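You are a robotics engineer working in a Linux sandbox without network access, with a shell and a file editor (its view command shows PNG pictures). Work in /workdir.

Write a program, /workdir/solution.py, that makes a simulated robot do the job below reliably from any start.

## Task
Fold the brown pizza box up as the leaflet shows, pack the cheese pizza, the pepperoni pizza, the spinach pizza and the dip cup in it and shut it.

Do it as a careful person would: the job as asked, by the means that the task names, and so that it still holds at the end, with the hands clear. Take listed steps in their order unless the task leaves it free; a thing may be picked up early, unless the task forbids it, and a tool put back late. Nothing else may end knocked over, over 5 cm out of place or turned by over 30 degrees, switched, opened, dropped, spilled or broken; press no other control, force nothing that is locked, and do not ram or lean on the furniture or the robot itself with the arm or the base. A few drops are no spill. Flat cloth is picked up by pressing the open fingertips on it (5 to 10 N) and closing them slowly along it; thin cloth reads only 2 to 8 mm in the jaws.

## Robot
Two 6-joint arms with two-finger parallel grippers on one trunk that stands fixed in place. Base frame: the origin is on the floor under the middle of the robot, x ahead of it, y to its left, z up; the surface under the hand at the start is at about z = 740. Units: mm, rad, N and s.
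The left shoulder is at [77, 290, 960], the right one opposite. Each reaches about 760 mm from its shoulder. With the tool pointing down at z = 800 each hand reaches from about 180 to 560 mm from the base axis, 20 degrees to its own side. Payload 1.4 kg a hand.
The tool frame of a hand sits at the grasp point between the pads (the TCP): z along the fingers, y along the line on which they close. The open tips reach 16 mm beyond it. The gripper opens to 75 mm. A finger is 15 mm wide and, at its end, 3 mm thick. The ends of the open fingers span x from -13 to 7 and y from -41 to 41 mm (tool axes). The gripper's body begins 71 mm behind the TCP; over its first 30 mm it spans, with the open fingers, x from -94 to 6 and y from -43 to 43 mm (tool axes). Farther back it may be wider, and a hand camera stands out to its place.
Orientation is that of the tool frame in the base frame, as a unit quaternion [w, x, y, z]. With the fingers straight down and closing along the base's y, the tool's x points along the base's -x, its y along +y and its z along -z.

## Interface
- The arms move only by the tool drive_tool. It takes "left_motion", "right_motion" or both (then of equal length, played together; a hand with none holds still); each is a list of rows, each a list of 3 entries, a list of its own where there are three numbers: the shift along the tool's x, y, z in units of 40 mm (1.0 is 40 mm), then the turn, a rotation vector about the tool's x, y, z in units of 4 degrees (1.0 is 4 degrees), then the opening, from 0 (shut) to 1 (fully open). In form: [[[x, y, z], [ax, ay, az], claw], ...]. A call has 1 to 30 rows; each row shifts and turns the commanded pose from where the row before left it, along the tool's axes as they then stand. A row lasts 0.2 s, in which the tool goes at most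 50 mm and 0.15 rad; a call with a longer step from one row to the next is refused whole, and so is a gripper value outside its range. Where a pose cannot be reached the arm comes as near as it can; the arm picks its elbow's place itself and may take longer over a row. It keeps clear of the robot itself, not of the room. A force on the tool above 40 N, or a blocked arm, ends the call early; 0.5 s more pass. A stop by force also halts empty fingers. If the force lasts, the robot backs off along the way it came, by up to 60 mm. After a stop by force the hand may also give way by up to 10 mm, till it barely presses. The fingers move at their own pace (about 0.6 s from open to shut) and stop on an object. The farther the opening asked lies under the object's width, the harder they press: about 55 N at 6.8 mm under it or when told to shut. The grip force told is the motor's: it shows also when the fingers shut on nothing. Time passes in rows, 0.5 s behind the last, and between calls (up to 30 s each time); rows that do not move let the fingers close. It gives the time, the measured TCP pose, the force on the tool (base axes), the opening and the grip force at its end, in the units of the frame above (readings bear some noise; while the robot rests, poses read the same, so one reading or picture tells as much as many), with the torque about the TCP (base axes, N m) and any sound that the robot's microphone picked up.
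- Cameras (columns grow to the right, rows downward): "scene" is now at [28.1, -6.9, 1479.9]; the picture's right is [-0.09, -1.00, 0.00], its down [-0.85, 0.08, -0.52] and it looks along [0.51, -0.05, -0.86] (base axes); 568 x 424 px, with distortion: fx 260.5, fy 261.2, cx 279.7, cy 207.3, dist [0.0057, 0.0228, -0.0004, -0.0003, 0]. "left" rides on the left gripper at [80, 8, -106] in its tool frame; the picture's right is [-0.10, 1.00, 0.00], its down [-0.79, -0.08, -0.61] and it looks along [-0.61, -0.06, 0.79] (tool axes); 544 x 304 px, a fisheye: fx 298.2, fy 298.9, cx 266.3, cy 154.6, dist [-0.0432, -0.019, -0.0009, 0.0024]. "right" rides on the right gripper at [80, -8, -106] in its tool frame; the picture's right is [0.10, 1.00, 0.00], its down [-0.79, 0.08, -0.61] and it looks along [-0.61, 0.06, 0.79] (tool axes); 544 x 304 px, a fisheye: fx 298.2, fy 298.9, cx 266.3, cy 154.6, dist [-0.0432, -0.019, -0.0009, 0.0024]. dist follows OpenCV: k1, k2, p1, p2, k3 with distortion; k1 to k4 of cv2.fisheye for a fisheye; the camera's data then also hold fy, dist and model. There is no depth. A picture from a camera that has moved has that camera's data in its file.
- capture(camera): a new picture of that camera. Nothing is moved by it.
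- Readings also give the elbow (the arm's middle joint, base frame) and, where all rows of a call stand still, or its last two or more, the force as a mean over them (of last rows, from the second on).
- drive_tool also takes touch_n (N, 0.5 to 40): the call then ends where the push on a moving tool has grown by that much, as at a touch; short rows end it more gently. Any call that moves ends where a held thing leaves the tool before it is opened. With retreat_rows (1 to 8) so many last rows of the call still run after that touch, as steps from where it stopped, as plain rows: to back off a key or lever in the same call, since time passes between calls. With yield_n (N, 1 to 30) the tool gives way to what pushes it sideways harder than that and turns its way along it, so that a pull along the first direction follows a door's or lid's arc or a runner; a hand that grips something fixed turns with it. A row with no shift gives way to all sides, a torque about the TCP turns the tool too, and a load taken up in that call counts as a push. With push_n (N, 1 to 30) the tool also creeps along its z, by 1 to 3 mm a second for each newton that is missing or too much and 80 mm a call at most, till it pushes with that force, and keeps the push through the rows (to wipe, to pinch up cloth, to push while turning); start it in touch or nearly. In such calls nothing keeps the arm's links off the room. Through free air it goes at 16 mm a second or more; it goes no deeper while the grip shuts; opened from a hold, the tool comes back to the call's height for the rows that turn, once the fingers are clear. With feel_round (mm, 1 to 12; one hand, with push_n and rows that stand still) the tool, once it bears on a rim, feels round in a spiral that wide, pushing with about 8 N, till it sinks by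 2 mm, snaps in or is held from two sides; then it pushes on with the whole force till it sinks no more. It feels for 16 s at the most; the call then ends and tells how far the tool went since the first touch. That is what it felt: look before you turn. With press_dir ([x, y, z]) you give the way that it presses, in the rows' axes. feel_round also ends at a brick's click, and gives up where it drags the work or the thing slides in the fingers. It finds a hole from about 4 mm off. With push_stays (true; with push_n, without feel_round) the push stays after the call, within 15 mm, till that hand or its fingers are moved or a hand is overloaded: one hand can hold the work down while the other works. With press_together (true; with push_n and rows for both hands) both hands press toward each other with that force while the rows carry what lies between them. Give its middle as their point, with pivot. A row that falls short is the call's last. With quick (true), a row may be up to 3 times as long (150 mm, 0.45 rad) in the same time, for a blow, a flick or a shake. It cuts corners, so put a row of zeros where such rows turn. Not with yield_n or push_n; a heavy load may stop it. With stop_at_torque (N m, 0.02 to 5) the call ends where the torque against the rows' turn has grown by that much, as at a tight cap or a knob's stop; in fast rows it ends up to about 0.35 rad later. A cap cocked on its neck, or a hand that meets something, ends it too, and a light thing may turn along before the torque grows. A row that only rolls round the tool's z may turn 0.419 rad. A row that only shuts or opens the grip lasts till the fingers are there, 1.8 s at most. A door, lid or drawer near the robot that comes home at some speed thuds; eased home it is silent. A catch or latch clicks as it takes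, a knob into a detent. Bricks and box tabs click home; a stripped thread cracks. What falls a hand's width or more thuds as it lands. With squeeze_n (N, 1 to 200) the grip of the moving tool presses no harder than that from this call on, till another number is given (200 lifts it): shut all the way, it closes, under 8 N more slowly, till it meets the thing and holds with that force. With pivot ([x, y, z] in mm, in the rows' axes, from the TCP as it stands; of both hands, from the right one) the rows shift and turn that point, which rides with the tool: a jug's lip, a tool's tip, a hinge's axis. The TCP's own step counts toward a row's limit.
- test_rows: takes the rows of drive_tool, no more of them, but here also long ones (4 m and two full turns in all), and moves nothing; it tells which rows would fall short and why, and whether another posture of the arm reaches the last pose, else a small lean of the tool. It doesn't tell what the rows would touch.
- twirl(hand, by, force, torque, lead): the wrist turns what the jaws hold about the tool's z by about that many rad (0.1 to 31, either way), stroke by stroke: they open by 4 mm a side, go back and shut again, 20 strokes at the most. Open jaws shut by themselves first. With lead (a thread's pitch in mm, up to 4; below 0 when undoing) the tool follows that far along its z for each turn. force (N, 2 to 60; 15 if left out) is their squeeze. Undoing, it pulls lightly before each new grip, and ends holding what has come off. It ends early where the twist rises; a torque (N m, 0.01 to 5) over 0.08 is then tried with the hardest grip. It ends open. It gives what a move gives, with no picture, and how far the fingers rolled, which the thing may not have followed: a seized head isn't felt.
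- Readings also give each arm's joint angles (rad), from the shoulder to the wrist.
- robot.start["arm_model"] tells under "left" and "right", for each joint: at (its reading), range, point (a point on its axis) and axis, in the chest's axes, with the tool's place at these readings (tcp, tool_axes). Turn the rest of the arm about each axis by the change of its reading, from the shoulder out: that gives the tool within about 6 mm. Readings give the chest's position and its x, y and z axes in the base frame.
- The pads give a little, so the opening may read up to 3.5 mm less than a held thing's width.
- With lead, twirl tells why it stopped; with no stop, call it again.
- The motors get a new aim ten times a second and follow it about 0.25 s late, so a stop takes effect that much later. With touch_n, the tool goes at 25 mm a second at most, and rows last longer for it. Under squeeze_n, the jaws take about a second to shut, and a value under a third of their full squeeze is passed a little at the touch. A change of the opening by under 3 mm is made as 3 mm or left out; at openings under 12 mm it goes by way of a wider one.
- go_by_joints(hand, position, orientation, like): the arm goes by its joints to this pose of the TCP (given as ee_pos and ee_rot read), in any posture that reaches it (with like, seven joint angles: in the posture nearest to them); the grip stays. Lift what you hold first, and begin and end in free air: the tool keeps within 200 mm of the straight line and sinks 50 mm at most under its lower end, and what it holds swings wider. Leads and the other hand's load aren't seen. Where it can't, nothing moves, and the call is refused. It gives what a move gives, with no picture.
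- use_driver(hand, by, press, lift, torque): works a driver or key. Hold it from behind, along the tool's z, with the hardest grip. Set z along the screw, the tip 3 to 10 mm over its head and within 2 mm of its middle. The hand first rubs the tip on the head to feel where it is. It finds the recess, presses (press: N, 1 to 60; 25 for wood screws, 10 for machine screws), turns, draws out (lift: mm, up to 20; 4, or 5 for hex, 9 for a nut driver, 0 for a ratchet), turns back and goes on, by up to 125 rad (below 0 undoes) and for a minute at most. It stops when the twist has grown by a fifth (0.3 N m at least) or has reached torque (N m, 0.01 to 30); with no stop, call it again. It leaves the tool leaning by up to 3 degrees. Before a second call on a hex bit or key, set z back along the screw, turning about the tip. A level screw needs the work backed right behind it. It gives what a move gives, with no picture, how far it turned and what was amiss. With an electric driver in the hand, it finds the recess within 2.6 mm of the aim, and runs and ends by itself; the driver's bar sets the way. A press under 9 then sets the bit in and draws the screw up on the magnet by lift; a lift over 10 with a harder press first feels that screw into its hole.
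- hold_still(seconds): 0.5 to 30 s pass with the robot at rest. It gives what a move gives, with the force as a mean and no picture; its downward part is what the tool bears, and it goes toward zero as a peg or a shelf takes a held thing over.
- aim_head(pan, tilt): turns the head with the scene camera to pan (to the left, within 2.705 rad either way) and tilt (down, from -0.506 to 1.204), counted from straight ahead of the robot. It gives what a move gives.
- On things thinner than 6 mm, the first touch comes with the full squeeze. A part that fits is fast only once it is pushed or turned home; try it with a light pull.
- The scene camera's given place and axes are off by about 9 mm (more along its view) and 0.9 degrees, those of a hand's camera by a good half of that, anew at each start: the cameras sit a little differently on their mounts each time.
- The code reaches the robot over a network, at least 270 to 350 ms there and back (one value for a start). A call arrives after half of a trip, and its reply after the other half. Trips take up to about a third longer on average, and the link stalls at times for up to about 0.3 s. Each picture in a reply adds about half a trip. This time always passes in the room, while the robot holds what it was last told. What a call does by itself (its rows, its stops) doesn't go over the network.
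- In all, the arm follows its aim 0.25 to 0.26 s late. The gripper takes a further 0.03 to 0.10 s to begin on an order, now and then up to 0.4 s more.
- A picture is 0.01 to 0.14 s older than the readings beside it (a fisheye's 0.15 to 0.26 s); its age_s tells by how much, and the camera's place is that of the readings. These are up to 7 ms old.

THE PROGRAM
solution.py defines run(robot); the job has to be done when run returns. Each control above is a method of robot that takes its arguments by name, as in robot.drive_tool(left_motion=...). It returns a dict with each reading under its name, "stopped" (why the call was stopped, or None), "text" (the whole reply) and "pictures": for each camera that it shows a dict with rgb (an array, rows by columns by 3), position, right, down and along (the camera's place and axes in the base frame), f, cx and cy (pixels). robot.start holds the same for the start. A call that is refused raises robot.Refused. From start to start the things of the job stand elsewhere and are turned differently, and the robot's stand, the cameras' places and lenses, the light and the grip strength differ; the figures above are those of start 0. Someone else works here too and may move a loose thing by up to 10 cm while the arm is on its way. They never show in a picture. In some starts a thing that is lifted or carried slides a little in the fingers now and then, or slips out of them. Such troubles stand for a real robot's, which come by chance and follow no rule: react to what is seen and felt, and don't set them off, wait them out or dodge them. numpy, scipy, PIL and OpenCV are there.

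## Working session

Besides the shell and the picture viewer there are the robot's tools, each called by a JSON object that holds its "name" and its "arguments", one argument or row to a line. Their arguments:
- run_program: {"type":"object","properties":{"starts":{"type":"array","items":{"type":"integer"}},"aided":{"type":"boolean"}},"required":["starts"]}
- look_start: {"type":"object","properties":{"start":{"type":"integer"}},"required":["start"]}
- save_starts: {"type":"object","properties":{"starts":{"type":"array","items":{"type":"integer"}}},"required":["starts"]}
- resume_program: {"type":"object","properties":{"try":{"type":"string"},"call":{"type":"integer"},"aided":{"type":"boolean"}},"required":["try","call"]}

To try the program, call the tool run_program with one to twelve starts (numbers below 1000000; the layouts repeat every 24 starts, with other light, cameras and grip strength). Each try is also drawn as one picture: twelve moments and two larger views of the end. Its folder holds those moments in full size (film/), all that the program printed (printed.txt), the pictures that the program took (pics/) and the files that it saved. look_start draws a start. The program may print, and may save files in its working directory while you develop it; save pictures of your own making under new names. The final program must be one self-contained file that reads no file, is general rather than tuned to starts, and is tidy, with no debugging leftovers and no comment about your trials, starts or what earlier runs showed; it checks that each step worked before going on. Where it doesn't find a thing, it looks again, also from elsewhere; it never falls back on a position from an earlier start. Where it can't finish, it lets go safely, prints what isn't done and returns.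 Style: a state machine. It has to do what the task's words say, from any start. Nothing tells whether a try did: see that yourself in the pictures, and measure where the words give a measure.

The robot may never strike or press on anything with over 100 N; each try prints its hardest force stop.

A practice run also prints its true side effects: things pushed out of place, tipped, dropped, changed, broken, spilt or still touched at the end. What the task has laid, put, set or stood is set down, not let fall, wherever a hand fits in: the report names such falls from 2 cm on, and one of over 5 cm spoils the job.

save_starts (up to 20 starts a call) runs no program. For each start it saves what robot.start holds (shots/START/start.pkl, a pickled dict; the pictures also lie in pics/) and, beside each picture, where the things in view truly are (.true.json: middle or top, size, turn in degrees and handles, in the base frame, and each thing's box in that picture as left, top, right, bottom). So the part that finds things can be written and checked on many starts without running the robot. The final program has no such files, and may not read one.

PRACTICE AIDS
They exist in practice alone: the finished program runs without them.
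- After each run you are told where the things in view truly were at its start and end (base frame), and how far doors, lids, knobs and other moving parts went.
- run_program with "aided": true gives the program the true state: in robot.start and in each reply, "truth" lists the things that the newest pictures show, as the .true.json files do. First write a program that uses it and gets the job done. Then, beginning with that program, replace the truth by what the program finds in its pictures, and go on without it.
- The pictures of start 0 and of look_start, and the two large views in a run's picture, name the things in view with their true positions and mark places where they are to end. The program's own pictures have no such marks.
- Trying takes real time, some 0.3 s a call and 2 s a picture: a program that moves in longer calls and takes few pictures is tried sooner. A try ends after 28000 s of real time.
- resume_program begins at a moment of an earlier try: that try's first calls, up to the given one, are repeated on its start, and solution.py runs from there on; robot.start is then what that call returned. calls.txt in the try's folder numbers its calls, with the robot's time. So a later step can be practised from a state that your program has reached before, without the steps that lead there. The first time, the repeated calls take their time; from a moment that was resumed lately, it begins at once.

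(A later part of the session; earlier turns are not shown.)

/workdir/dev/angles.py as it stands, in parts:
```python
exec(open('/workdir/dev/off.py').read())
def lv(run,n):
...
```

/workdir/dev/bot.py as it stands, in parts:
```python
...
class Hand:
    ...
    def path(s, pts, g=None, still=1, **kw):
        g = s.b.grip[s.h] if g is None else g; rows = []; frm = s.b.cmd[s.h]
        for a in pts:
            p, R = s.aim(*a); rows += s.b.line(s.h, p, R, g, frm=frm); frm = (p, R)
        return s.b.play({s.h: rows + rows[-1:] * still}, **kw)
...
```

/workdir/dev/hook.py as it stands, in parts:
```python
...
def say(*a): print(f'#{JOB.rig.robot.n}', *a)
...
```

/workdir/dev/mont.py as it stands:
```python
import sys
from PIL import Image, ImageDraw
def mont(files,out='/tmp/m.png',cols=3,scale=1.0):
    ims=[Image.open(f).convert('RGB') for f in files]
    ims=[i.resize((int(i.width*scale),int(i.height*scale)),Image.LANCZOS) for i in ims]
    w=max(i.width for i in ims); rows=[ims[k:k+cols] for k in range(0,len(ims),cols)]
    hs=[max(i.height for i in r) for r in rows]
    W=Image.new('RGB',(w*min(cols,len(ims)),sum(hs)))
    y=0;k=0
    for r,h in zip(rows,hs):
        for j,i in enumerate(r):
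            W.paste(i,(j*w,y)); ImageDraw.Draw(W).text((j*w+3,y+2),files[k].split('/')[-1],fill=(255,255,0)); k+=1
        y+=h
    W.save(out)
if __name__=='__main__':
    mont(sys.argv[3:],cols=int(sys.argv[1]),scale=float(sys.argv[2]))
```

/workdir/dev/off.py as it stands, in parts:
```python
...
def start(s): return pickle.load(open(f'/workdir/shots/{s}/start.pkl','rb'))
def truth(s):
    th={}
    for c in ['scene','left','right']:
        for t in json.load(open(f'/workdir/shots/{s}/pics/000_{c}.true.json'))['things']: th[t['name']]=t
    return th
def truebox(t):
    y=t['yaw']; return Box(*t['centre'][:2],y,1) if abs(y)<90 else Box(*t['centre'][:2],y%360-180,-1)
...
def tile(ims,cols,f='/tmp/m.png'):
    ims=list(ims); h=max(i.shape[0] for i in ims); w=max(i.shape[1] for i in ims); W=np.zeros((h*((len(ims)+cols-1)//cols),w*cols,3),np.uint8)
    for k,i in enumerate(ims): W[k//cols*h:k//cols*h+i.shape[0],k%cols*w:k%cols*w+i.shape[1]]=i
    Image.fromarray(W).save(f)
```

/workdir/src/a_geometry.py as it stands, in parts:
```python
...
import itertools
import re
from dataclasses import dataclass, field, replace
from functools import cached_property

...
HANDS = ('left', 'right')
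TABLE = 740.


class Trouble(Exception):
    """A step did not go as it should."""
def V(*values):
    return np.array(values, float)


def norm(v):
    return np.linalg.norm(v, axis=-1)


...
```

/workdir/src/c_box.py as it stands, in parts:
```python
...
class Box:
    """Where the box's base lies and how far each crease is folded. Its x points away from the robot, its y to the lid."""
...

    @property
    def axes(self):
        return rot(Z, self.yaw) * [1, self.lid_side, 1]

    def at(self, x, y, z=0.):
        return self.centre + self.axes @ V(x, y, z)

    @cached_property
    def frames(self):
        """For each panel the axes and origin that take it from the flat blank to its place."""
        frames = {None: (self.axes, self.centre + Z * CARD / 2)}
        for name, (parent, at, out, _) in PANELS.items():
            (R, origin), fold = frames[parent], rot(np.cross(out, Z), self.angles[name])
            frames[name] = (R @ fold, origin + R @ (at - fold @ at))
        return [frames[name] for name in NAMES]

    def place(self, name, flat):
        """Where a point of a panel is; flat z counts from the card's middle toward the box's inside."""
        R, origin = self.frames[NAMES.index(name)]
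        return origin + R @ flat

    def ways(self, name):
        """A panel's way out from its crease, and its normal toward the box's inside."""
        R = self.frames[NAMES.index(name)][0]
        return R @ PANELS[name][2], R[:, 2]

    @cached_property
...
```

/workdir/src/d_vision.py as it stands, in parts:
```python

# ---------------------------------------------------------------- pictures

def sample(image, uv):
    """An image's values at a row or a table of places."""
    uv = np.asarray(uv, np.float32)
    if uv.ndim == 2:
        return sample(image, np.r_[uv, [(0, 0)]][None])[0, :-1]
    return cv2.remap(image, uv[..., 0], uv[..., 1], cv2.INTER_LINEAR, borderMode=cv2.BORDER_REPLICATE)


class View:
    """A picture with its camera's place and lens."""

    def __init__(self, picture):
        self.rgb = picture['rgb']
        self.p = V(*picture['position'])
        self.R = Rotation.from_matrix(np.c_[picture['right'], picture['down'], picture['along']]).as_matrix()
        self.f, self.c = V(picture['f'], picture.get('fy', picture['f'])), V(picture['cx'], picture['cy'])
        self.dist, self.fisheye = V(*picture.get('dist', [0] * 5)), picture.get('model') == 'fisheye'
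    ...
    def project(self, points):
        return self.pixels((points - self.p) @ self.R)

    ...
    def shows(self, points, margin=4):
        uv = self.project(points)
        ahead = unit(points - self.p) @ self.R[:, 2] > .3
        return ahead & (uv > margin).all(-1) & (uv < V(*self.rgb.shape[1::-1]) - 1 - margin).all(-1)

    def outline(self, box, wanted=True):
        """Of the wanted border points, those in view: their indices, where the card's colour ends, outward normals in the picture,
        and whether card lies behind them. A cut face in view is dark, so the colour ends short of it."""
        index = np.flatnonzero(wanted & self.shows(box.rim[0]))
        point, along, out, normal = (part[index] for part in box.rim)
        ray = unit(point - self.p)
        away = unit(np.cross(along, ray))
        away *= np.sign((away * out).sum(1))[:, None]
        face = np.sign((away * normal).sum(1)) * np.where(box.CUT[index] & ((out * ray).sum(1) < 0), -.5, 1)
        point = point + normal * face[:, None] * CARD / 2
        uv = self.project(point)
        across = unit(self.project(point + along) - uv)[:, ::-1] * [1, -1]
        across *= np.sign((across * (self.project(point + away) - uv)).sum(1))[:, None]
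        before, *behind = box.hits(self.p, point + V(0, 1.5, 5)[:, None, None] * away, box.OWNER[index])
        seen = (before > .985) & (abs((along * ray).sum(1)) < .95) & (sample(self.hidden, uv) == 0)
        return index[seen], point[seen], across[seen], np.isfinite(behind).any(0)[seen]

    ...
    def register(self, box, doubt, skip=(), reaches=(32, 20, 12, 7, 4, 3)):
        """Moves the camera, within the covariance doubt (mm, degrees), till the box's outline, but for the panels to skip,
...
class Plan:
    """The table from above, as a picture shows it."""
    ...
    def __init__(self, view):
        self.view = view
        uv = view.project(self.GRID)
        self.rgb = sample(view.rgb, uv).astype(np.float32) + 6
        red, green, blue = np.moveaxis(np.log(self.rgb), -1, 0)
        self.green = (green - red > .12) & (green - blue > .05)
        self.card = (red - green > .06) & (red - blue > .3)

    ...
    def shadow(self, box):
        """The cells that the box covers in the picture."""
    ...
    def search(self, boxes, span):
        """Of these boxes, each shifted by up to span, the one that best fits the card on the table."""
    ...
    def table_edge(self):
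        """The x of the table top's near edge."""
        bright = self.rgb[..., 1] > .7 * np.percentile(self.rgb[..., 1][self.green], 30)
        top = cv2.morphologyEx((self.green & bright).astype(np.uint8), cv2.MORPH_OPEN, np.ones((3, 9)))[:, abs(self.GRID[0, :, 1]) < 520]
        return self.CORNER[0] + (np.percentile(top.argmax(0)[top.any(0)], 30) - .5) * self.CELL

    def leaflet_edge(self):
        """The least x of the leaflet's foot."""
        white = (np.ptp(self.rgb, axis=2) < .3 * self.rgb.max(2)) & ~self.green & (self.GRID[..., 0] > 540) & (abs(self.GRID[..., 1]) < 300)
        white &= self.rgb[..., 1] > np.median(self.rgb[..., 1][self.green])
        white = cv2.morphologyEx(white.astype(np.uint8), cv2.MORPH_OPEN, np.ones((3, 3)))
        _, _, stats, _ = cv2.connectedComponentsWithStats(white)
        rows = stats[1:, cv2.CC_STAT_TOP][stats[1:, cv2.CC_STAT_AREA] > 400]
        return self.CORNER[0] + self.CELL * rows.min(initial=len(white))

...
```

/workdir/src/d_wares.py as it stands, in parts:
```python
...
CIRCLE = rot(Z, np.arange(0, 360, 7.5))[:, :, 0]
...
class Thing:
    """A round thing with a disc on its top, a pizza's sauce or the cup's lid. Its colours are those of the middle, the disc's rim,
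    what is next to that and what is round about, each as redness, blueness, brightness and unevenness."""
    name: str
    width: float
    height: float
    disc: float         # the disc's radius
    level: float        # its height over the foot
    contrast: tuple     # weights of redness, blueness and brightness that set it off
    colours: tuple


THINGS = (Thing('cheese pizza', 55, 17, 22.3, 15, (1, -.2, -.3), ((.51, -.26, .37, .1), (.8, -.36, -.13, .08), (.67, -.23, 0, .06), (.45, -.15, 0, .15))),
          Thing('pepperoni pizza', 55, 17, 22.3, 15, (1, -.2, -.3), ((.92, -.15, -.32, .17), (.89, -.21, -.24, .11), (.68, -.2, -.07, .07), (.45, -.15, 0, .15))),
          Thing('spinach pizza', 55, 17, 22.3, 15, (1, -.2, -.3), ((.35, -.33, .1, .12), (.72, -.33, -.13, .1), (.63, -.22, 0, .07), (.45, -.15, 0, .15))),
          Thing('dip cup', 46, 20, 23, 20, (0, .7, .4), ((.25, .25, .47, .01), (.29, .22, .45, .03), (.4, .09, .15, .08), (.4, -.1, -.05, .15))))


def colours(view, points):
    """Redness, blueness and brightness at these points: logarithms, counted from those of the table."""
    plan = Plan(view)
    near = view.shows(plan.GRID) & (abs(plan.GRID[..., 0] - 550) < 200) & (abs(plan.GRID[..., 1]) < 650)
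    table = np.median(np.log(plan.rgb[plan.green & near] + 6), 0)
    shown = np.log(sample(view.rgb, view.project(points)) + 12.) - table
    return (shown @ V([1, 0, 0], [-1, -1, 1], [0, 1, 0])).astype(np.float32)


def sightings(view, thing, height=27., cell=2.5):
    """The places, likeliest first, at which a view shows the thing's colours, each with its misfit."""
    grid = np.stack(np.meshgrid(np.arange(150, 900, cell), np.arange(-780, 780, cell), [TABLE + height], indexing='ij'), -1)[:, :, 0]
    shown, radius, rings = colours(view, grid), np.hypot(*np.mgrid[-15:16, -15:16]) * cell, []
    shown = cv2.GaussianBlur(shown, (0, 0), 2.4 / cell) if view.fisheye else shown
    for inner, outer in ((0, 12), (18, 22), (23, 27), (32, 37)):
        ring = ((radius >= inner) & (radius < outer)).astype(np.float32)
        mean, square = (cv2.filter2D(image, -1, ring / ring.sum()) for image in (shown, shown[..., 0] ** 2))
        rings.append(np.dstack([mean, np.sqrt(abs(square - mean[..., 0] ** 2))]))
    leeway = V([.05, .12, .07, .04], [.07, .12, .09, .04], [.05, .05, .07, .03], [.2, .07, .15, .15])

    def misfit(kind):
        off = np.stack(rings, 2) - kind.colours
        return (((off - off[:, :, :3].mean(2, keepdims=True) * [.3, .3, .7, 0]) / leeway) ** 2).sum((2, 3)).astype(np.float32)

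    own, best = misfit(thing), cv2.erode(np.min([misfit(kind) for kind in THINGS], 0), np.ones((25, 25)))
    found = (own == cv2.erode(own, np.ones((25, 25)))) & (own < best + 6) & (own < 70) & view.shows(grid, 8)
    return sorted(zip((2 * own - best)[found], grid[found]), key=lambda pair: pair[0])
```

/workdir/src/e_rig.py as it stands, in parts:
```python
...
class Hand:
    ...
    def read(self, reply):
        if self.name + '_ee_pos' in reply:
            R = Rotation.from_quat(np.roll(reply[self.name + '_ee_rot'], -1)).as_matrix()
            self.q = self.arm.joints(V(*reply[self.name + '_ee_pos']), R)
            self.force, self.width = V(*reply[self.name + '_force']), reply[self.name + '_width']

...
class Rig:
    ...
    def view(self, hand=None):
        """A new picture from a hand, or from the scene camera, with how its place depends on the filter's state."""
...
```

View /tmp/m.png

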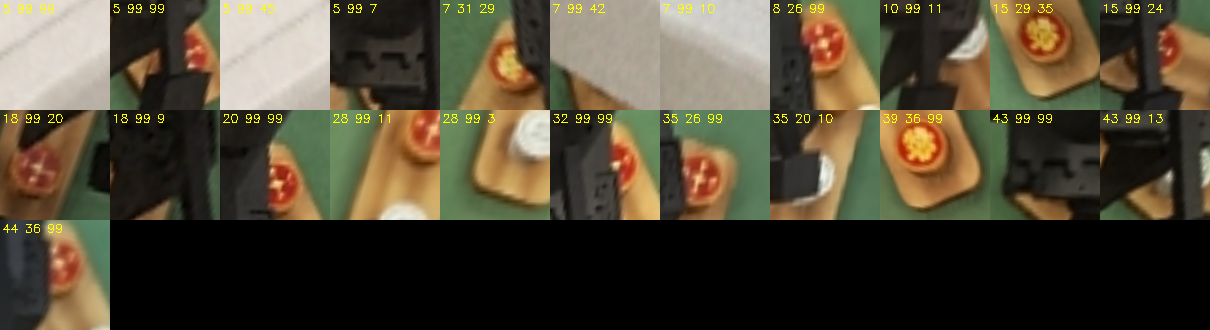

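```bash
cd /workdir; cat > /tmp/c.py <<'E'
exec(open('/workdir/dev/off.py').read())
ims=[]
for s in (17,0,3,9,20,21,12,22):
    v=View(start(s)['pictures']['scene']); P=Plan(v); im=(P.rgb-6).astype(np.uint8)[::-1,::-1].copy(); cv2.putText(im,f'{s} {P.leaflet_edge()}',(2,12),0,.4,(255,255,0)); ims.append(im)
tile(ims,3)
for s in range(24):
    T=truth(s); print(s,[T[t.name]['centre'][:2] for t in THINGS if t.name in T],[(n,t.get('centre'),t.get('size'),t.get('yaw')) for n,t in T.items() if 'leaf' in n])
E
python3 /tmp/c.py
```

```text
0 [[430.0, 383.0], [512.0, -386.0], [528.0, 368.0], [416.0, -415.0]] []
1 [[494.0, 480.0], [490.0, -421.0], [394.0, 481.0], [513.0, -324.0]] []
2 [[681.0, 343.0], [583.0, -446.0], [584.0, 317.0], [507.0, -380.0]] []
3 [[417.0, 507.0], [495.0, -275.0], [466.0, 595.0], [405.0, -317.0]] []
4 [[469.0, 381.0], [594.0, -483.0], [548.0, 441.0], [498.0, -454.0]] []
5 [[622.0, 470.0], [465.0, -477.0], [686.0, 393.0], [552.0, -427.0]] []
6 [[511.0, 449.0], [588.0, -313.0], [430.0, 508.0], [490.0, -334.0]] []
7 [[500.0, 495.0], [542.0, -323.0], [411.0, 540.0], [638.0, -296.0]] []
8 [[529.0, 551.0], [603.0, -350.0], [436.0, 514.0], [513.0, -394.0]] []
9 [[572.0, 441.0], [467.0, -396.0], [569.0, 541.0], [545.0, -459.0]] []
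10 [[440.0, 418.0], [405.0, -429.0], [429.0, 517.0], [496.0, -388.0]] []
11 [[599.0, 459.0], [579.0, -386.0], [527.0, 529.0], [483.0, -358.0]] []
12 [[571.0, 489.0], [508.0, -423.0], [476.0, 521.0], [569.0, -343.0]] []
13 [[473.0, 366.0], [462.0, -565.0], [407.0, 441.0], [488.0, -468.0]] []
14 [[615.0, 368.0], [544.0, -515.0], [631.0, 269.0], [449.0, -483.0]] []
15 [[348.0, 320.0], [419.0, -471.0], [440.0, 360.0], [380.0, -564.0]] []
16 [[525.0, 417.0], [681.0, -421.0], [450.0, 483.0], [586.0, -391.0]] []
17 [[675.0, 439.0], [669.0, -486.0], [773.0, 417.0], [588.0, -428.0]] []
18 [[414.0, 321.0], [406.0, -433.0], [314.0, 324.0], [500.0, -469.0]] []
19 [[516.0, 361.0], [553.0, -434.0], [431.0, 308.0], [486.0, -508.0]] []
20 [[578.0, 297.0], [604.0, -421.0], [674.0, 325.0], [513.0, -462.0]] []
21 [[494.0, 420.0], [419.0, -482.0], [397.0, 395.0], [516.0, -458.0]] []
22 [[390.0, 484.0], [436.0, -376.0], [413.0, 581.0], [396.0, -468.0]] []
23 [[473.0, 388.0], [441.0, -492.0], [567.0, 423.0], [528.0, -541.0]] []
```

View /tmp/m.png

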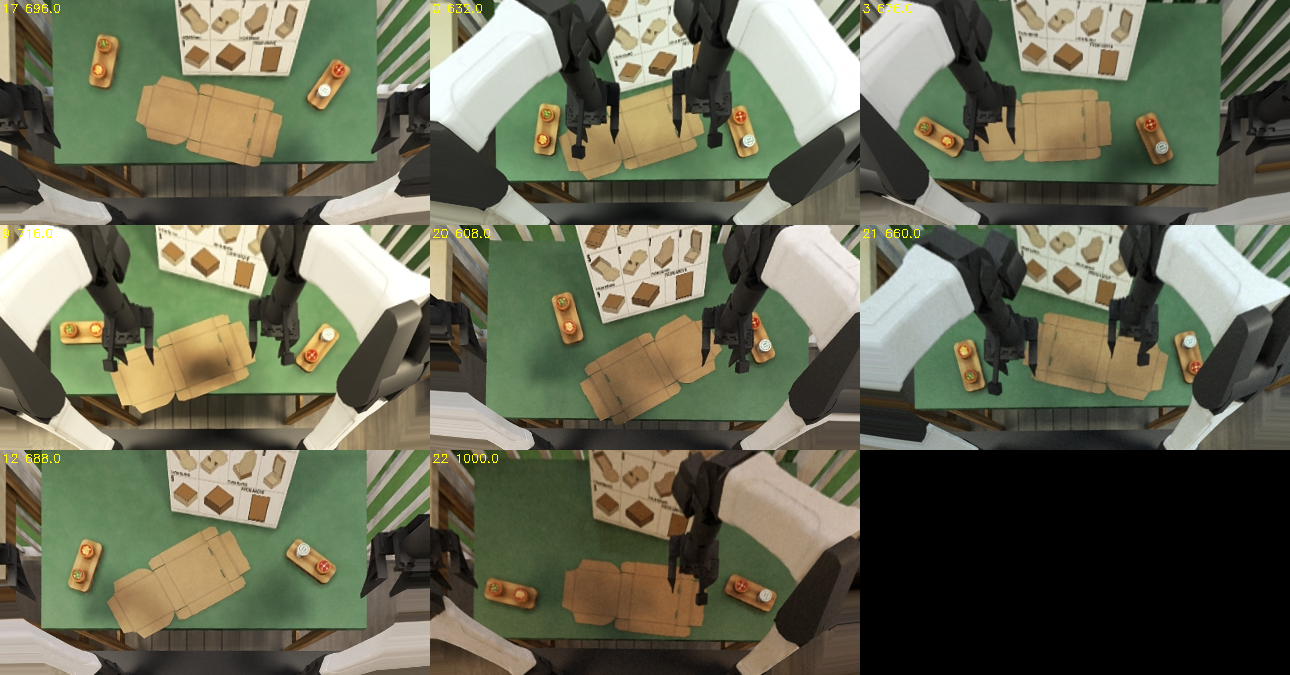

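```bash
cd /workdir; ls runs | tail -32 | tr '\n' ' '; for r in 046 047 048 049 050 069; do echo "== $r"; cut -c1-260 runs/${r}_start4/printed.txt | tail -22; done; cat dev/last.sh; ls runs/069_start4 | head -30
```

```text
038_start4 039_start4 040_start4 041_start4 042_start4 043_start4 044_start4 045_start4 046_start4 047_start4 048_start4 049_start4 050_start4 051_start4 052_start4 053_start4 054_start4 055_start4 056_start4 057_start4 058_start4 059_start4 060_start4 061_start4 062_start4 063_start4 064_start4 065_start4 066_start4 067_start4 068_start4 069_start4 == 046
#257 team 2.6 right [  -0.  -134.1   81.2] [0.24, 0.01, -0.97] holder [-0. 60.  3.] [-0.0, -0.7, -0.72]
#274 shut {'inner wall': 110.9, 'wall top': 69.1, 'front wall': 90.5}
#274  r tip [  0.6 -95.6  28.7] off [-1.3  0.4  2.1] load [  1.1   5.5 -14. ] F [ 5.4 -6.1 12.9] w 13.3
#274 == next e_try t=716.0
#276 sq30 {'inner wall': 110.2, 'wall top': 69.9, 'front wall': 90.5}
#276 [] r tip [  0.4 -96.1  28.1] off [-1.5 -0.1  1.6] load [  1.3   5.  -18.8] F [-3.2 -9.  18.1] w 13.4
#278 sq20 {'inner wall': 109.9, 'wall top': 70.1, 'front wall': 90.5}
#278 [] r tip [  0.4 -96.3  28.2] off [-1.6 -0.2  1.6] load [  0.8   4.9 -18.5] F [ 3.1 -2.8 18.4] w 13.4
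#280 sq14 {'inner wall': 108.9, 'wall top': 71.2, 'front wall': 90.5}
#280 [] r tip [  0.5 -96.   28.1] off [-1.5 -0.   1.6] load [  1.2   4.6 -19.8] F [-2.3 -7.8 16.6] w 13.6
#282 sq9 {'inner wall': 105.7, 'wall top': 74.6, 'front wall': 90.5}
#282 [] r tip [  0.5 -96.3  27.9] off [-1.5 -0.3  1.4] load [  1.1   4.9 -18.9] F [-0.9 -3.3 14.8] w 13.8
#284 open {'inner wall': 102.9, 'wall top': 76.0, 'front wall': 89.6}
#284 [] r tip [  1.7 -95.4  27.4] off [-0.2  0.6  0.8] load [ 0.8 -0.1  0.3] F [ 2.9  2.  -0.4] w 33.5
#284 == next None t=727.9
== 047
left_ee_pos: [387.4, -31.4, 763.2]
left_ee_rot: [0.297, 0.663, 0.633, -0.269]
left_force: [-7.1, 3.8, 13.9]
left_moment: [-0.3, 0.0, -0.08]
left_width: 60.4
left_finger_force: 0.2
left_joint angles: [0.639, 0.716, 0.0, 1.944, -0.106, 0.956, -0.785]
left_elbow: [214.9, 184.9, 1159.1]
right_ee_pos: [387.0, -170.7, 806.6]
right_ee_rot: [0.091, -0.051, 0.951, -0.29]
right_force: [10.2, -7.0, -10.2]
right_moment: [-0.05, 0.12, 0.01]
right_width: 41.0
right_finger_force: 0.0
right_joint angles: [0.592, 0.754, 0.0, 1.6, 0.948, 2.169, 0.534]
right_elbow: [227.1, -187.9, 1152.2]
right hand out of reach, approached as far as the arm can: row 3 (row 3: the arm would meet the other arm; short by 4.0 mm and 0.0 rad)
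right joints allow a turn about the tool's z of: [1.396, 0.0]
the right forearm leant on something, up to 21 N
chest position: [-0.2, 0.1, 960.0]
chest axes: [[1.0, 0.0, 0.0001], [0.0, 1.0, 0.0], [-0.0001, 0.0, 1.0]]
head pan, tilt: [0.019, 1.035]
== 048
#257 team 1.9 right [  -0.  -134.1   81.2] [0.24, 0.01, -0.97] holder [-20. 120.   3.] [0.34, -0.34, -0.87]
#267 stroke TRUE [399. -90.   2.] 0 {'wall top': 47, 'front wall': 52, 'near front ear': 90, 'far front ear': 86, 'near back ear': -13, 'far back ear': -15}
#269 stroke TRUE [399. -90.   2.] 0 {'inner wall': 5, 'wall top': 68, 'front wall': 91, 'near front ear': 92, 'far front ear': 92, 'near side': 88}
#271 stroke TRUE [399. -90.   2.] 0 {'inner wall': 14, 'wall top': 97, 'near side': 90, 'far side': 90}
#273 stroke TRUE [399. -90.   2.] 0 {'inner wall': 49}
#275 stroke TRUE [399. -90.   2.] 0 {'inner wall': 91, 'wall top': 76}
#276 heard: click, click
#277 stroke TRUE [399. -90.   2.] 0 {'inner wall': 101, 'wall top': 80, 'near front ear': 90, 'far front ear': 90}
#279 stroke TRUE [399. -90.   2.] 0 {}
#281 stroke TRUE [399. -90.   2.] 0 {}
#288 rest TRUE [399. -90.   2.] 0 {'inner wall': 99}
#292 rest TRUE [399. -90.   2.] 0 {}
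#294 clicks 2
#294 == next seat t=760.0
#304 pressed TRUE [399. -90.   2.] 0 {}
#308 rest TRUE [399. -90.   2.] 0 {}
#313 rest TRUE [399. -90.   2.] 0 {}
#315 == next back_ears t=807.8
== 049
#327 26 {'wall top': 86.8, 'front wall': 89.4, 'inner wall': 92.3}
#327  r tip [ -3.4 -95.5  47.4] off [-3.5 -3.4 -0.3] load [  0.1   0.9 -26.6] F [ 1.6  0.5 23.5] w 59.8
#330 32 {'wall top': 89.7, 'front wall': 89.4, 'inner wall': 89.4}
#330  r tip [ -5.6 -95.3  44.3] off [-5.8 -3.2 -1.5] load [  0.3   0.6 -30.1] F [ 3.   1.1 28.3] w 59.7
#333 36 {'wall top': 93.5, 'front wall': 89.5, 'inner wall': 85.7}
#333  r tip [ -6.7 -95.7  42.4] off [-6.8 -3.6 -0.4] load [  0.5   0.7 -36.9] F [ 0.3  0.  33.9] w 59.7
#335 off {'wall top': 93.6, 'front wall': 89.4, 'inner wall': 85.6}
#335 == next None t=839.5
== 050
#326 pressed TRUE [399. -90.   2.] 0 {'wall top': 80, 'front wall': 90, 'inner wall': 98, 'near side': 90, 'near back ear': -13, 'far side': 90, 'far back ear': -15}
#330 rest TRUE [399. -90.   2.] 0 {'wall top': 82}
#335 rest TRUE [399. -90.   2.] 0 {}
#337 == next back_ears t=857.5
#337 team 4.4 left [101.2 129.7  29. ] [0.0, 0.0, -1.0] holder [-40. -50.   3.] [-0.0, 0.49, -0.87]
#351 over TRUE [399. -90.   2.] 0 {'far front ear': 90, 'far back ear': 141}
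#358 rest TRUE [399. -90.   2.] 0 {'far back ear': 85}
#363 rest TRUE [399. -90.   2.] 0 {}
#365 == next back_ears t=951.7
#365 team 2.3 right [-100.4  130.    29. ] [0.01, 0.0, -1.0] holder [  0. 290.   3.] [-0.27, 0.0, -0.96]
#378 over TRUE [397. -89.   2.] 0 {'near back ear': 149}
#385 rest TRUE [397. -89.   2.] 0 {'near front ear': 90, 'near back ear': 90}
#389 rest TRUE [397. -89.   2.] 0 {}
#391 == next back_ears t=1037.0
#391 == next wings t=1037.0
== 069
#569 slope 164.35538041830557
#571 beside TRUE [402. -88.   0.] 0 {'flap': 62, 'wall top': 82, 'front wall': 90, 'inner wall': 97, 'near wing': 102, 'near side': 89, 'near back ear': 90, 'back wall': 90, 'lid': 74, 'far back ear': 90}
#573 tuck TRUE [402. -88.   0.] 0 {'flap': 82}
#573 slope 164.49910366597553
#575 tuck TRUE [402. -90.   0.] 0 {'flap': 107, 'lid': 72}
#575 slope 163.42632859503823
#577 down TRUE [402. -90.   0.] 0 {'flap': 105}
#577 slope 166.44145519073277
#579 down TRUE [402. -90.   0.] 0 {}
#579 slope 167.5951784551606
#581 down TRUE [402. -90.   0.] 0 {'lid': 74}
#581 slope 168.75611111723845
#583 down TRUE [402. -90.   0.] 0 {'flap': 103}
#583 slope 170.32740761185357
#585 free TRUE [396. -81.   0.] 0 {'flap': 85, 'back wall': 88, 'lid': 94}
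#585 slope 186.61420905230568
#588 press TRUE [396. -81.   0.] 0 {}
#591 one TRUE [396. -81.   0.] 0 {}
#593 let go TRUE [396. -81.   0.] 0 {'far wing': 103}
#595 later TRUE [396. -81.   0.] 0 {'far side': 90}
#596 later TRUE [396. -81.   0.] 0 {}
#596 == next None t=1579.8
#!/bin/bash
# montage of the pictures of the last run: cols scale [from] [to]
d=$(ls -d /workdir/runs/*/ | tail -1); cd $d/pics; echo $d
python3 /workdir/dev/mont.py ${1:-3} ${2:-1} $(ls *.png | grep -v ^000 | tail -n +${3:-1} | head -n ${4:-99})
calls.txt
ck0596.pkl
detail.txt
film
film.png
pics
printed.txt
solution.py
view0571.pkl
view0573.pkl
view0575.pkl
view0577.pkl
view0579.pkl
view0581.pkl
view0583.pkl
view0585.pkl
view0588.pkl
view0591.pkl
view0593.pkl
view0595.pkl
view0596.pkl
```

```bash
cd /workdir; cat runs/069_start4/detail.txt | cut -c1-200 | tail -32; cat runs/050_start4/detail.txt | cut -c1-170| head -12; grep -n "calibrate\|== next" runs/03[5-8]_start4/printed.txt | head -20; for i in 069 066 061; do stat -c '%y %n' runs/${i}_start4/solution.py runs/${i}_start4/printed.txt; done
```

```text
#564 shut r aim [   0.  -100.4   36. ] off [-5.3 -1.1 -1.4] f [0. 0. 0.] load [ 0.1  1.1 -0.7] F [ 4.1 -1.1 -2.3] w 68.0 
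#566 shut l aim [  0.  183.4  74.7] off [-3.8 -1.7  1.3] f [0. 0. 0.] load [2.8 2.6 2.2] F [ 1.2  0.8 -0.4] w 66.0 
#568 shut l aim [ 0.  44.  65.5] off [-1.4 -4.2  4.3] f [ 0.  -1.  -3.8] load [ 1.6 -1.3 -6. ] F [-3.1  2.8  3.1] w 66.1 
#568 shut r aim [   0.  -100.4   36. ] off [-3.6 -0.1 -0.6] f [-0.  1.  0.] load [-0.2  0.9  0.3] F [-3.6 -0.8  0.5] w 68.0 
#569 shut l aim [ 0. 44. 62.] off [-2.  -3.5  4.1] f [ 0.  -1.  -3.8] load [ 2.  -1.6 -5.7] F [-1.6  1.5  3.2] w 66.1 
#570 shut r aim [   0.  -121.4   57. ] off [-2.6  1.1 -1.8] f [0. 0. 0.] load [-0.4 -1.8  4.9] F [ 1.9 -0.3 -1.9] w 68.0 
#572 shut r aim [  0.  -95.4  57. ] off [-3.  -3.8 -0.9] f [0. 3. 0.] load [-0.1  3.9  2.2] F [-1.6 -3.9 -2.9] w 68.0 
#572 shut l aim [ 0. 44. 62.] off [-3.6 -3.2  3.8] f [-0.  -3.  -3.8] load [ 2.2 -4.2 -7. ] F [0.4 4.  7.6] w 66.0 
#574 shut r aim [  0.  -81.4  57. ] off [-2.2 -1.7 -0.5] f [0. 6. 0.] load [0.  6.5 0.3] F [-4.8 -8.7  0. ] w 68.0 
#574 shut l aim [ 0. 44. 62.] off [-3.6 -6.   5.8] f [-0.  -6.  -3.8] load [ 2.  -4.8 -5.2] F [1.9 4.7 5.4] w 65.8 
#576 shut r aim [  0.  -83.4  53. ] off [-2.4 -2.1 -0.2] f [0. 6. 0.] load [0.3 6.2 2.9] F [-0.7 -6.3  0.1] w 68.0 
#576 shut l aim [-0.  42.3 58. ] off [-4.2 -4.8  6.6] f [-0. -6. -9.] load [  2.7  -8.7 -16.7] F [-3.  10.  13.7] w 65.8 
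#578 shut r aim [  0.  -83.4  53. ] off [-2.3 -2.4 -0.9] f [0. 6. 0.] load [0.  6.  4.3] F [ 0.6 -5.6 -1.2] w 68.0 
#578 shut l aim [-0.  42.3 58. ] off [-4.8 -4.2  5.2] f [ -0.  -6. -14.] load [  2.9  -8.5 -20.2] F [-2.  10.1 17.6] w 66.0 
#580 shut r aim [  0.  -83.4  53. ] off [-2.4 -3.3 -1.2] f [0. 6. 0.] load [-0.   6.3  4.3] F [-0.  -6.  -2.2] w 68.0 
#580 shut l aim [-0.  42.3 58. ] off [-5.6 -4.2  4. ] f [ -0.  -6. -18.] load [  2.4  -7.  -22. ] F [-1.3  9.2 18.7] w 66.1 
#582 shut r aim [  0.  -83.4  53. ] off [-2.6 -3.8 -1.4] f [0. 6. 0.] load [0.2 6.6 4.2] F [-0.5 -6.9 -2.4] w 67.8 
#582 shut l aim [-0.  42.3 58. ] off [-6.3 -3.4  2.2] f [ -0.  -6. -22.] load [  1.9  -6.2 -24.9] F [ 1.7  6.5 22.6] w 66.1 
#584 shut r aim [   0.  -108.4   57. ] off [-3.  -0.6 -1.8] f [0. 0. 0.] load [-0.  -1.1  5.1] F [ 3.7  1.8 -1.9] w 68.0 
#584 shut l aim [-0.  42.3 58. ] off [-12.3  10.6 -12.8] f [  0.   0. -22.] load [  0.5   1.2 -15.8] F [ 1.3 -0.4 10.4] w 66.5 
#586 shut r aim [  0.  -63.4  95. ] off [-3.2 -0.9 -0.1] f [0. 0. 0.] load [ 0.1 -0.3  1.4] F [-5.  -1.8 -0.7] w 68.0 
#587 shut r aim [  0.  -63.4  50. ] off [-9.5 -6.3 -5.7] f [  0.   0. -12.] load [ 0.7 -0.7 -0.6] F [ 0.5 -0.   2.8] w 68.0 
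#590 shut l aim [-0.  62.3 98. ] off [ 1.7 -2.9 -0.6] f [0. 0. 0.] load [-1.   4.1  6.6] F [ 4.  -2.8 -2.1] w 66.0 
#592 let_up r aim [  0.  -63.4  80. ] off [-1.1 -1.4 -2.4] f [0. 0. 0.] load [-0.3 -0.8  5.6] F [ 0.7  0.1 -2.7] w 68.0 
#317 land r aim [ -0.  -91.5  57. ] off [-0.4 -2.3  3.1] f [0. 0. 0.] load [ 0.9  1.2 -8.3] F [-1.2 -0.4  2.9] w 60.0 
#318 land r aim [ -0.  -91.5  51. ] off [-0.6 -2.1  3.3] f [0. 0. 0.] load [ 1.   1.2 -8.7] F [-0.6 -0.2  1.9] w 60.0 
#319 land r aim [ -0.  -91.5  49.3] off [-0.7 -2.   3.7] f [0. 0. 0.] load [ 1.   1.2 -9.5] F [0.2 0.2 2.3] w 60.0 
#320 land r aim [ -0.  -91.5  47.6] off [-0.8 -2.1  3.4] f [0. 0. 0.] load [ 1.1  1.2 -9. ] F [-1.6 -1.   1.5] w 60.0 
#321 land r aim [ -0.  -91.5  45.9] off [-1.  -2.   4.1] f [0. 0. 0.] load [  1.2   1.2 -10.7] F [-2.1 -0.3  5.9] w 60.0 
#322 land r aim [ -0.  -91.5  44.2] off [-1.2 -1.9  5.4] f [0. 0. 0.] load [  1.6   1.3 -14. ] F [-1.7 -0.9  8.8] w 59.8 
#323 press r aim [  0.2 -91.6  50. ] off [-1.6 -3.2 -0.5] f [  0.   0. -18.] load [ -0.1   0.9 -17.7] F [-2.   0.6 13.9] w 59.8 
#324 press r aim [  0.2 -91.6  49.5] off [-3.6 -3.8 -1.8] f [  0.   0. -30.] load [ -0.1   0.9 -27.2] F [-0.3  1.  24. ] w 59.8 
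#325 press r aim [  0.2 -91.6  47.8] off [-4.8 -3.6 -1.4] f [  0.   0. -30.] load [  0.2   0.7 -28.2] F [ 0.5 -0.1 27. ] w 59.8 
#327 let_up r aim [  0.2 -91.6  77.8] off [ 0.9 -1.9 -0.4] f [0. 0. 0.] load [0.3 0.9 0. ] F [-0.1  0.4 -3. ] w 60.0 
#329 look_from l aim [-34.4  28.8 129.1] off [-0.6  0.8 -2.4] f [0. 0. 0.] load [-0.2  2.1  4.2] F [ 3.8 -1.7 -0.4] w 75.0 
#334 look_from r aim [  6.9 -20.8 135.3] off [-1.2 -1.5 -0.2] f [0. 0. 0.] load [ 1.5  2.4 -1.7] F [ 1.   0.5 -0.9] w 75.0 
runs/035_start4/printed.txt:5:#125 == next sides t=273.5
runs/035_start4/printed.txt:10:#154 == next sides t=361.3
runs/038_start4/printed.txt:5:#131 == next sides t=286.7
runs/038_start4/printed.txt:10:#158 == next sides t=386.1
runs/038_start4/printed.txt:11:#158 == next front_ears t=386.1
runs/038_start4/printed.txt:16:#184 == next front_ears t=468.9
runs/038_start4/printed.txt:21:#208 == next front_ears t=549.0
runs/038_start4/printed.txt:26:#232 == next front_ears t=629.1
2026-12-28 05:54:04.949833450 +0000 runs/069_start4/solution.py
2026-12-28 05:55:49.217741681 +0000 runs/069_start4/printed.txt
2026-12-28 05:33:47.258283921 +0000 runs/066_start4/solution.py
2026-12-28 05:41:28.913567179 +0000 runs/066_start4/printed.txt
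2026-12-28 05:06:37.153156158 +0000 runs/061_start4/solution.py
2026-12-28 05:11:50.377254318 +0000 runs/061_start4/printed.txt
```

```bash
cd /workdir; cp -r src /tmp/src_old; python3 - <<'E'
import re
def sub(f,a,b,n=1):
    s=open(f).read(); assert a in s,(f,a); open(f,'w').write(s.replace(a,b,n))
def cut(f,a,b,new):
    s=open(f).read(); i=s.index(a); j=s.index(b,i) if b else len(s); open(f,'w').write(s[:i]+new+s[j:])
f='src/a_geometry.py'
sub(f,'import re\n','import re\nfrom collections import Counter\n')
sub(f,"TABLE = 740.\n","TABLE = 740.\nBOARD = 12.\n")
f='src/d_vision.py'
sub(f,'''    def outline(self, box, wanted=True):''','''    @cached_property
    def table_colour(self):
        shown = np.log(self.rgb + 12.)
        green = is_green(shown)
        return np.median(shown[green] if green.any() else shown[0], 0)

    def colours(self, points):
        """Redness, blueness and brightness at these points: logarithms, counted from those of the table."""
        shown = np.log(sample(self.rgb, self.project(points)) + 12.) - self.table_colour
        return (shown @ V([1, 0, 0], [-1, -1, 1], [0, 1, 0])).astype(np.float32)

    def outline(self, box, wanted=True):''')
sub(f,'''class View:''','''def is_green(log_rgb):
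    red, green, blue = np.moveaxis(log_rgb, -1, 0)
    return (green - red > .11) & (green - blue > .05)


class View:''')
sub(f,"self.green = (green - red > .12) & (green - blue > .05)","self.green = is_green(np.log(self.rgb))")
cut(f,'    def leaflet_edge(self):',None,'''    def things(self, box, edge, size):
        """The cells of whatever else than the box is on the table and at least so many cells wide."""
        x, y = self.GRID[..., 0], self.GRID[..., 1]
        things = ~self.green & (cv2.dilate(self.shadow(box), np.ones((5, 5))) == 0) & (x > edge + 12) & (abs(y) < 700)
        return cv2.morphologyEx(things.astype(np.uint8), cv2.MORPH_OPEN, np.ones((size, size)))

    def leaflet(self, box):
        """The least x of the leaflet's foot, and the least and greatest y."""
        cells = self.GRID[(self.things(box, 540, 31) > 0) & (abs(self.GRID[..., 1]) < 330) & (self.GRID[..., 0] < 860)]
        if not len(cells):
            raise Trouble('the leaflet is not seen')
        return V(cells[:, 0].min() - 8, cells[:, 1].min(), cells[:, 1].max())

    def room(self, box, edge):
        """For each cell, the distance to the nearest thing on the table other than the box."""
        return cv2.distanceTransform(1 - self.things(box, edge, 4), cv2.DIST_L2, 5) * self.CELL

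    def boards(self, box, edge, feet):
        """Points all over what is on the table near these places."""
        cells = self.GRID[::3, ::3][self.things(box, edge, 9)[::3, ::3] > 0]
        return cells[cdist(cells, feet).min(1) < 80] if len(feet) else cells[:0]
''')
f='src/d_wares.py'
cut(f,'def colours(view, points):',None,'''def sightings(view, level=27., cell=2.5):
    """For each thing the places at that level, likeliest first, where a view shows its colours."""
    grid = np.stack(np.meshgrid(np.arange(150, 900, cell), np.arange(-780, 780, cell), [TABLE + level], indexing='ij'), -1)[:, :, 0]
    shown, radius, rings = view.colours(grid), np.hypot(*np.mgrid[-15:16, -15:16]) * cell, []
    shown = cv2.GaussianBlur(shown, (0, 0), 2.4 / cell) if view.fisheye else shown
    for inner, outer in ((0, 12), (18, 22), (23, 27), (32, 37)):
        ring = ((radius >= inner) & (radius < outer)).astype(np.float32)
        mean, square = (cv2.filter2D(image, -1, ring / ring.sum()) for image in (shown, shown[..., 0] ** 2))
        rings.append(np.dstack([mean, np.sqrt(abs(square - mean[..., 0] ** 2))]))
    leeway = V([.05, .12, .07, .04], [.07, .12, .09, .04], [.05, .05, .07, .03], [.2, .07, .15, .15])
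    misfits, found, around = {}, {}, np.ones((25, 25))
    for thing in THINGS:
        off = np.stack(rings, 2) - thing.colours
        misfits[thing] = (((off - off[:, :, :3].mean(2, keepdims=True) * [.3, .3, .7, 0]) / leeway) ** 2).sum((2, 3))
    best = cv2.erode(np.min(list(misfits.values()), 0), around)
    for thing, misfit in misfits.items():
        likely = (misfit == cv2.erode(misfit, around)) & (misfit < best + 6) & (misfit < thing.leeway) & view.shows(grid, 8)
        found[thing] = grid[likely][np.argsort((2 * misfit - best)[likely])]
    return found


def locate(view, thing, top):
    """The middle of a thing's foot, from a close view of its disc near that place; None if there is no such disc.
    The disc's size tells whether the thing stands on a board or on the table."""
    radii, radius = np.arange(15, 32, .5), thing.disc
    for reach in (6, 4, 2.5):
        tint = cv2.GaussianBlur(view.colours(top + CIRCLE[:, None] * radii[:, None]) @ V(*thing.contrast), (5, 1), 0)
        fall = (tint[:, :-4] - tint[:, 4:]) * (abs(radii[2:-2] - radius) < reach)
        edges, weight, terms = radii[2:-2][fall.argmax(1)], np.clip(fall.max(1), 1e-3, .2), np.c_[CIRCLE[:, :2], np.ones(len(CIRCLE))]
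        fit = V(0, 0, radius)
        for scale in (4, 2, 1, .7):
            trust = weight / (1 + ((terms @ fit - edges) / scale) ** 2)
            fit = np.linalg.lstsq(terms * trust[:, None], edges * trust, rcond=None)[0]
        top, radius = top + V(*fit[:2], 0), fit[2]
    share = (abs(terms @ fit - edges) < 1.2).mean()
    ray = top - view.p
    height = view.p[2] + ray[2] * thing.disc / radius - thing.level - TABLE
    say('disc', thing.name, round(share, 2), round(radius, 2), round(height, 1))
    if share < .55 or not -15 < height < 27:
        return None
    ground = TABLE + BOARD * (height > BOARD / 2)
    return view.p + ray * (ground + thing.level - view.p[2]) / ray[2] - thing.level * Z
''')
cut(f,'    colours: tuple','def sightings','''    colours: tuple
    leeway: float       # how badly its colours may fit


def pizza(topping, *colours):
    return Thing(topping + ' pizza', 55, 17, 22.3, 15, (1, -.2, -.3), (*colours, (.45, -.15, 0, .15)), 70)


THINGS = (pizza('cheese', (.51, -.26, .37, .1), (.8, -.36, -.13, .08), (.67, -.23, 0, .06)),
          pizza('pepperoni', (.92, -.15, -.32, .17), (.89, -.21, -.24, .11), (.68, -.2, -.07, .07)),
          pizza('spinach', (.35, -.33, .1, .12), (.72, -.33, -.13, .1), (.63, -.22, 0, .07)),
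          Thing('dip cup', 46, 20, 23, 20, (0, .7, .4), ((.25, .25, .47, .01), (.29, .22, .45, .03), (.4, .09, .15, .08), (.4, -.1, -.05, .15)), 30))


''')
E
cat > /tmp/w.py <<'E'
exec(open('/workdir/dev/off.py').read())
S=sorted(int(os.path.basename(d)) for d in glob.glob('/workdir/shots/[0-9]*')); bad=[]
for s in S:
    T=truth(s); v=View(start(s)['pictures']['scene']); F=sightings(v); P=Plan(v); tb=truebox(T['brown pizza box'])
    b=P.search([Box(450,-84*side,yaw,side) for side in (1,-1) for yaw in range(-48,49,3)],400)
    sh,mv,_=v.register(b,np.diag(V(30,30,10,.6,.6,4)**2),reaches=(20,12,7,4,3))
    try: L=P.leaflet(b)
    except Trouble: L=None
    print(s,b.lid_side==tb.lid_side,(b.centre-tb.centre)[:2],b.yaw-tb.yaw,f'{sh:.2f}',P.table_edge(),L,[next((k for k,p in enumerate(F[t]) if norm(p[:2]-T[t.name]['centre'][:2])<50),-1) if t.name in T else '.' for t in THINGS],[len(F[t]) for t in THINGS])
E
time python3 /tmp/w.py
```

```text
0 True [ 1. 11.] 1.0 0.97 278.0 [ 632. -328.  328.] [0, 0, 0, 0] [2, 1, 3, 18]
1 True [ 3. 12.] -1.0 0.97 278.0 [ 684. -328.  240.] [0, 0, 0, 0] [1, 1, 1, 12]
2 True [11.  0.] 1.0 0.97 238.0 [ 572. -328.  200.] [0, 0, 0, 0] [3, 1, 3, 22]
3 True [ -5. -18.] -1.0 0.97 270.0 [ 680. -252.  232.] [0, 0, 0, 0] [1, 1, 3, 22]
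4 True [0. 4.] 1.0 0.96 282.0 [ 576. -328.  220.] [0, 0, 0, 0] [2, 1, 11, 24]
5 True [ -1. -21.] -2.0 0.96 330.0 [ 548. -328.  328.] [-1, -1, -1, -1] [0, 0, 2, 11]
6 True [-5.  0.] 1.0 0.96 326.0 [ 700. -328.  244.] [0, 0, 0, 0] [4, 1, 6, 15]
7 True [ -4. -15.] 1.0 0.87 274.0 [ 548. -328.  328.] [1, -1, 0, -1] [6, 0, 7, 17]
8 True [ 9. -1.] 0.0 0.96 290.0 [ 548. -328.  304.] [0, 0, 0, 0] [5, 1, 14, 27]
9 True [-6. 17.] 1.0 0.90 326.0 [ 552. -328.  224.] [0, 0, 0, 2] [1, 1, 1, 3]
10 True [ 11. -22.] -2.0 0.96 230.0 [ 560. -328.  328.] [0, 0, 0, 3] [3, 1, 12, 18]
11 True [-11.  -2.] -1.0 0.99 270.0 [ 620. -108.  328.] [0, 0, 0, 0] [4, 1, 7, 30]
12 True [6. 5.] 1.0 0.95 286.0 [ 692. -300.  180.] [0, 0, 0, 0] [6, 1, 8, 27]
13 True [ 7. 20.] -1.0 0.97 238.0 [ 548. -328.  280.] [0, 0, 0, 0] [3, 2, 15, 22]
14 True [  1. -18.] 1.0 0.96 278.0 [ 672. -328.  156.] [0, 0, 0, 0] [1, 1, 2, 11]
15 True [15.  0.] -1.0 0.95 242.0 [ 656. -252.  232.] [0, -1, 0, 0] [2, 1, 14, 20]
16 True [11. -4.] 0.0 0.97 334.0 [ 760. -124.  328.] [0, 0, 0, 0] [17, 1, 25, 17]
17 True [18.  4.] -1.0 0.97 346.0 [ 688. -328.  144.] [0, 0, 0, 0] [4, 1, 16, 27]
18 True [-4. 11.] 2.0 0.96 219.59999999999997 [ 632. -328.   80.] [0, 0, 0, -1] [1, 1, 6, 39]
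19 True [1. 2.] 0.0 0.96 330.0 [ 672. -328.  328.] [0, 0, 0, 0] [3, 1, 1, 3]
20 True [-13.  -3.] 0.0 0.96 218.0 [ 548. -328.  236.] [0, -1, 0, 0] [2, 0, 11, 22]
21 True [-10.  10.] 1.0 0.96 267.59999999999997 [ 672. -212.  224.] [0, 0, 0, 0] [2, 1, 9, 22]
22 True [13. -3.] 0.0 0.96 242.0 [ 548. -328.  216.] [0, 0, 0, 0] [3, 2, 5, 18]
23 True [11.  0.] -1.0 0.97 290.0 [ 548. -328.  140.] [0, 0, 0, 0] [3, 1, 4, 20]
24 True [ -3. -17.] -2.0 0.95 282.0 [ 548. -328.  116.] [0, 0, 0, 0] [3, 1, 5, 21]
25 True [-1.  4.] -1.0 0.97 278.0 [ 564. -328.  328.] [0, 0, 0, 0] [1, 1, 4, 12]
26 True [-5.  0.] 1.0 0.95 226.0 [ 548. -316.  328.] [0, 0, 0, 0] [1, 1, 1, 6]
27 True [11. -6.] -1.0 0.98 290.0 [ 704. -228.  252.] [0, 0, 0, 0] [2, 1, 6, 23]
28 True [ 28. -36.] 1.0 0.97 298.0 [ 600. -296.  328.] [0, -1, 0, -1] [1, 1, 1, 16]
30 True [27.  4.] 1.0 0.97 354.0 [ 752. -212.  252.] [0, 0, 0, 0] [7, 1, 7, 18]
32 True [ 5. -5.] -3.0 0.96 298.0 [ 548. -328.  284.] [0, -1, 0, 0] [4, 0, 3, 7]
33 True [-10. -19.] 1.0 0.94 314.0 [ 548. -328.  328.] [0, 0, 0, 0] [17, 1, 13, 17]
34 True [ 3. -6.] -2.0 0.96 226.0 [612. -64. 328.] [0, 0, 0, 0] [3, 1, 10, 22]
35 True [-7. 18.] -1.0 0.98 274.0 [ 560. -328.  328.] [0, 0, 0, 8] [2, 1, 6, 17]
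36 True [ 6. -3.] 1.0 0.96 286.0 [ 688. -304.  172.] [0, 0, 0, 0] [2, 1, 2, 16]
37 True [3. 0.] -1.0 0.97 238.0 [ 548. -328.  328.] [0, 0, 0, 0] [3, 1, 5, 22]
38 True [9. 6.] 1.0 0.97 290.0 [ 548. -328.  184.] [0, 0, 0, 0] [1, 1, 2, 11]
39 True [23.  4.] -1.0 0.96 250.0 [ 664. -236.  252.] [0, 0, 0, 0] [2, 2, 9, 20]
40 True [ 3. 12.] 0.0 0.96 331.59999999999997 [ 752. -328.  328.] [0, 0, 0, 0] [7, 1, 8, 11]
41 True [2. 0.] -1.0 0.97 334.0 [ 672. -328.  140.] [0, 0, 0, 0] [3, 1, 6, 23]
43 True [ -7. -26.] 0.0 0.96 318.0 [ 592. -328.  328.] [0, -1, 0, -1] [3, 0, 4, 25]
44 True [ 7. -3.] 0.0 0.96 230.0 [ 600. -328.  248.] [0, 0, 0, 0] [2, 1, 8, 18]
46 True [ 1. 13.] 0.0 0.97 226.0 [ 548. -328.  240.] [0, 0, 0, 0] [1, 1, 1, 17]
47 True [ 3. 12.] -1.0 0.94 286.0 [ 548. -328.  160.] [0, 0, 0, 0] [3, 1, 3, 27]
real	0m27.475s
user	0m26.372s
sys	0m1.205s
```

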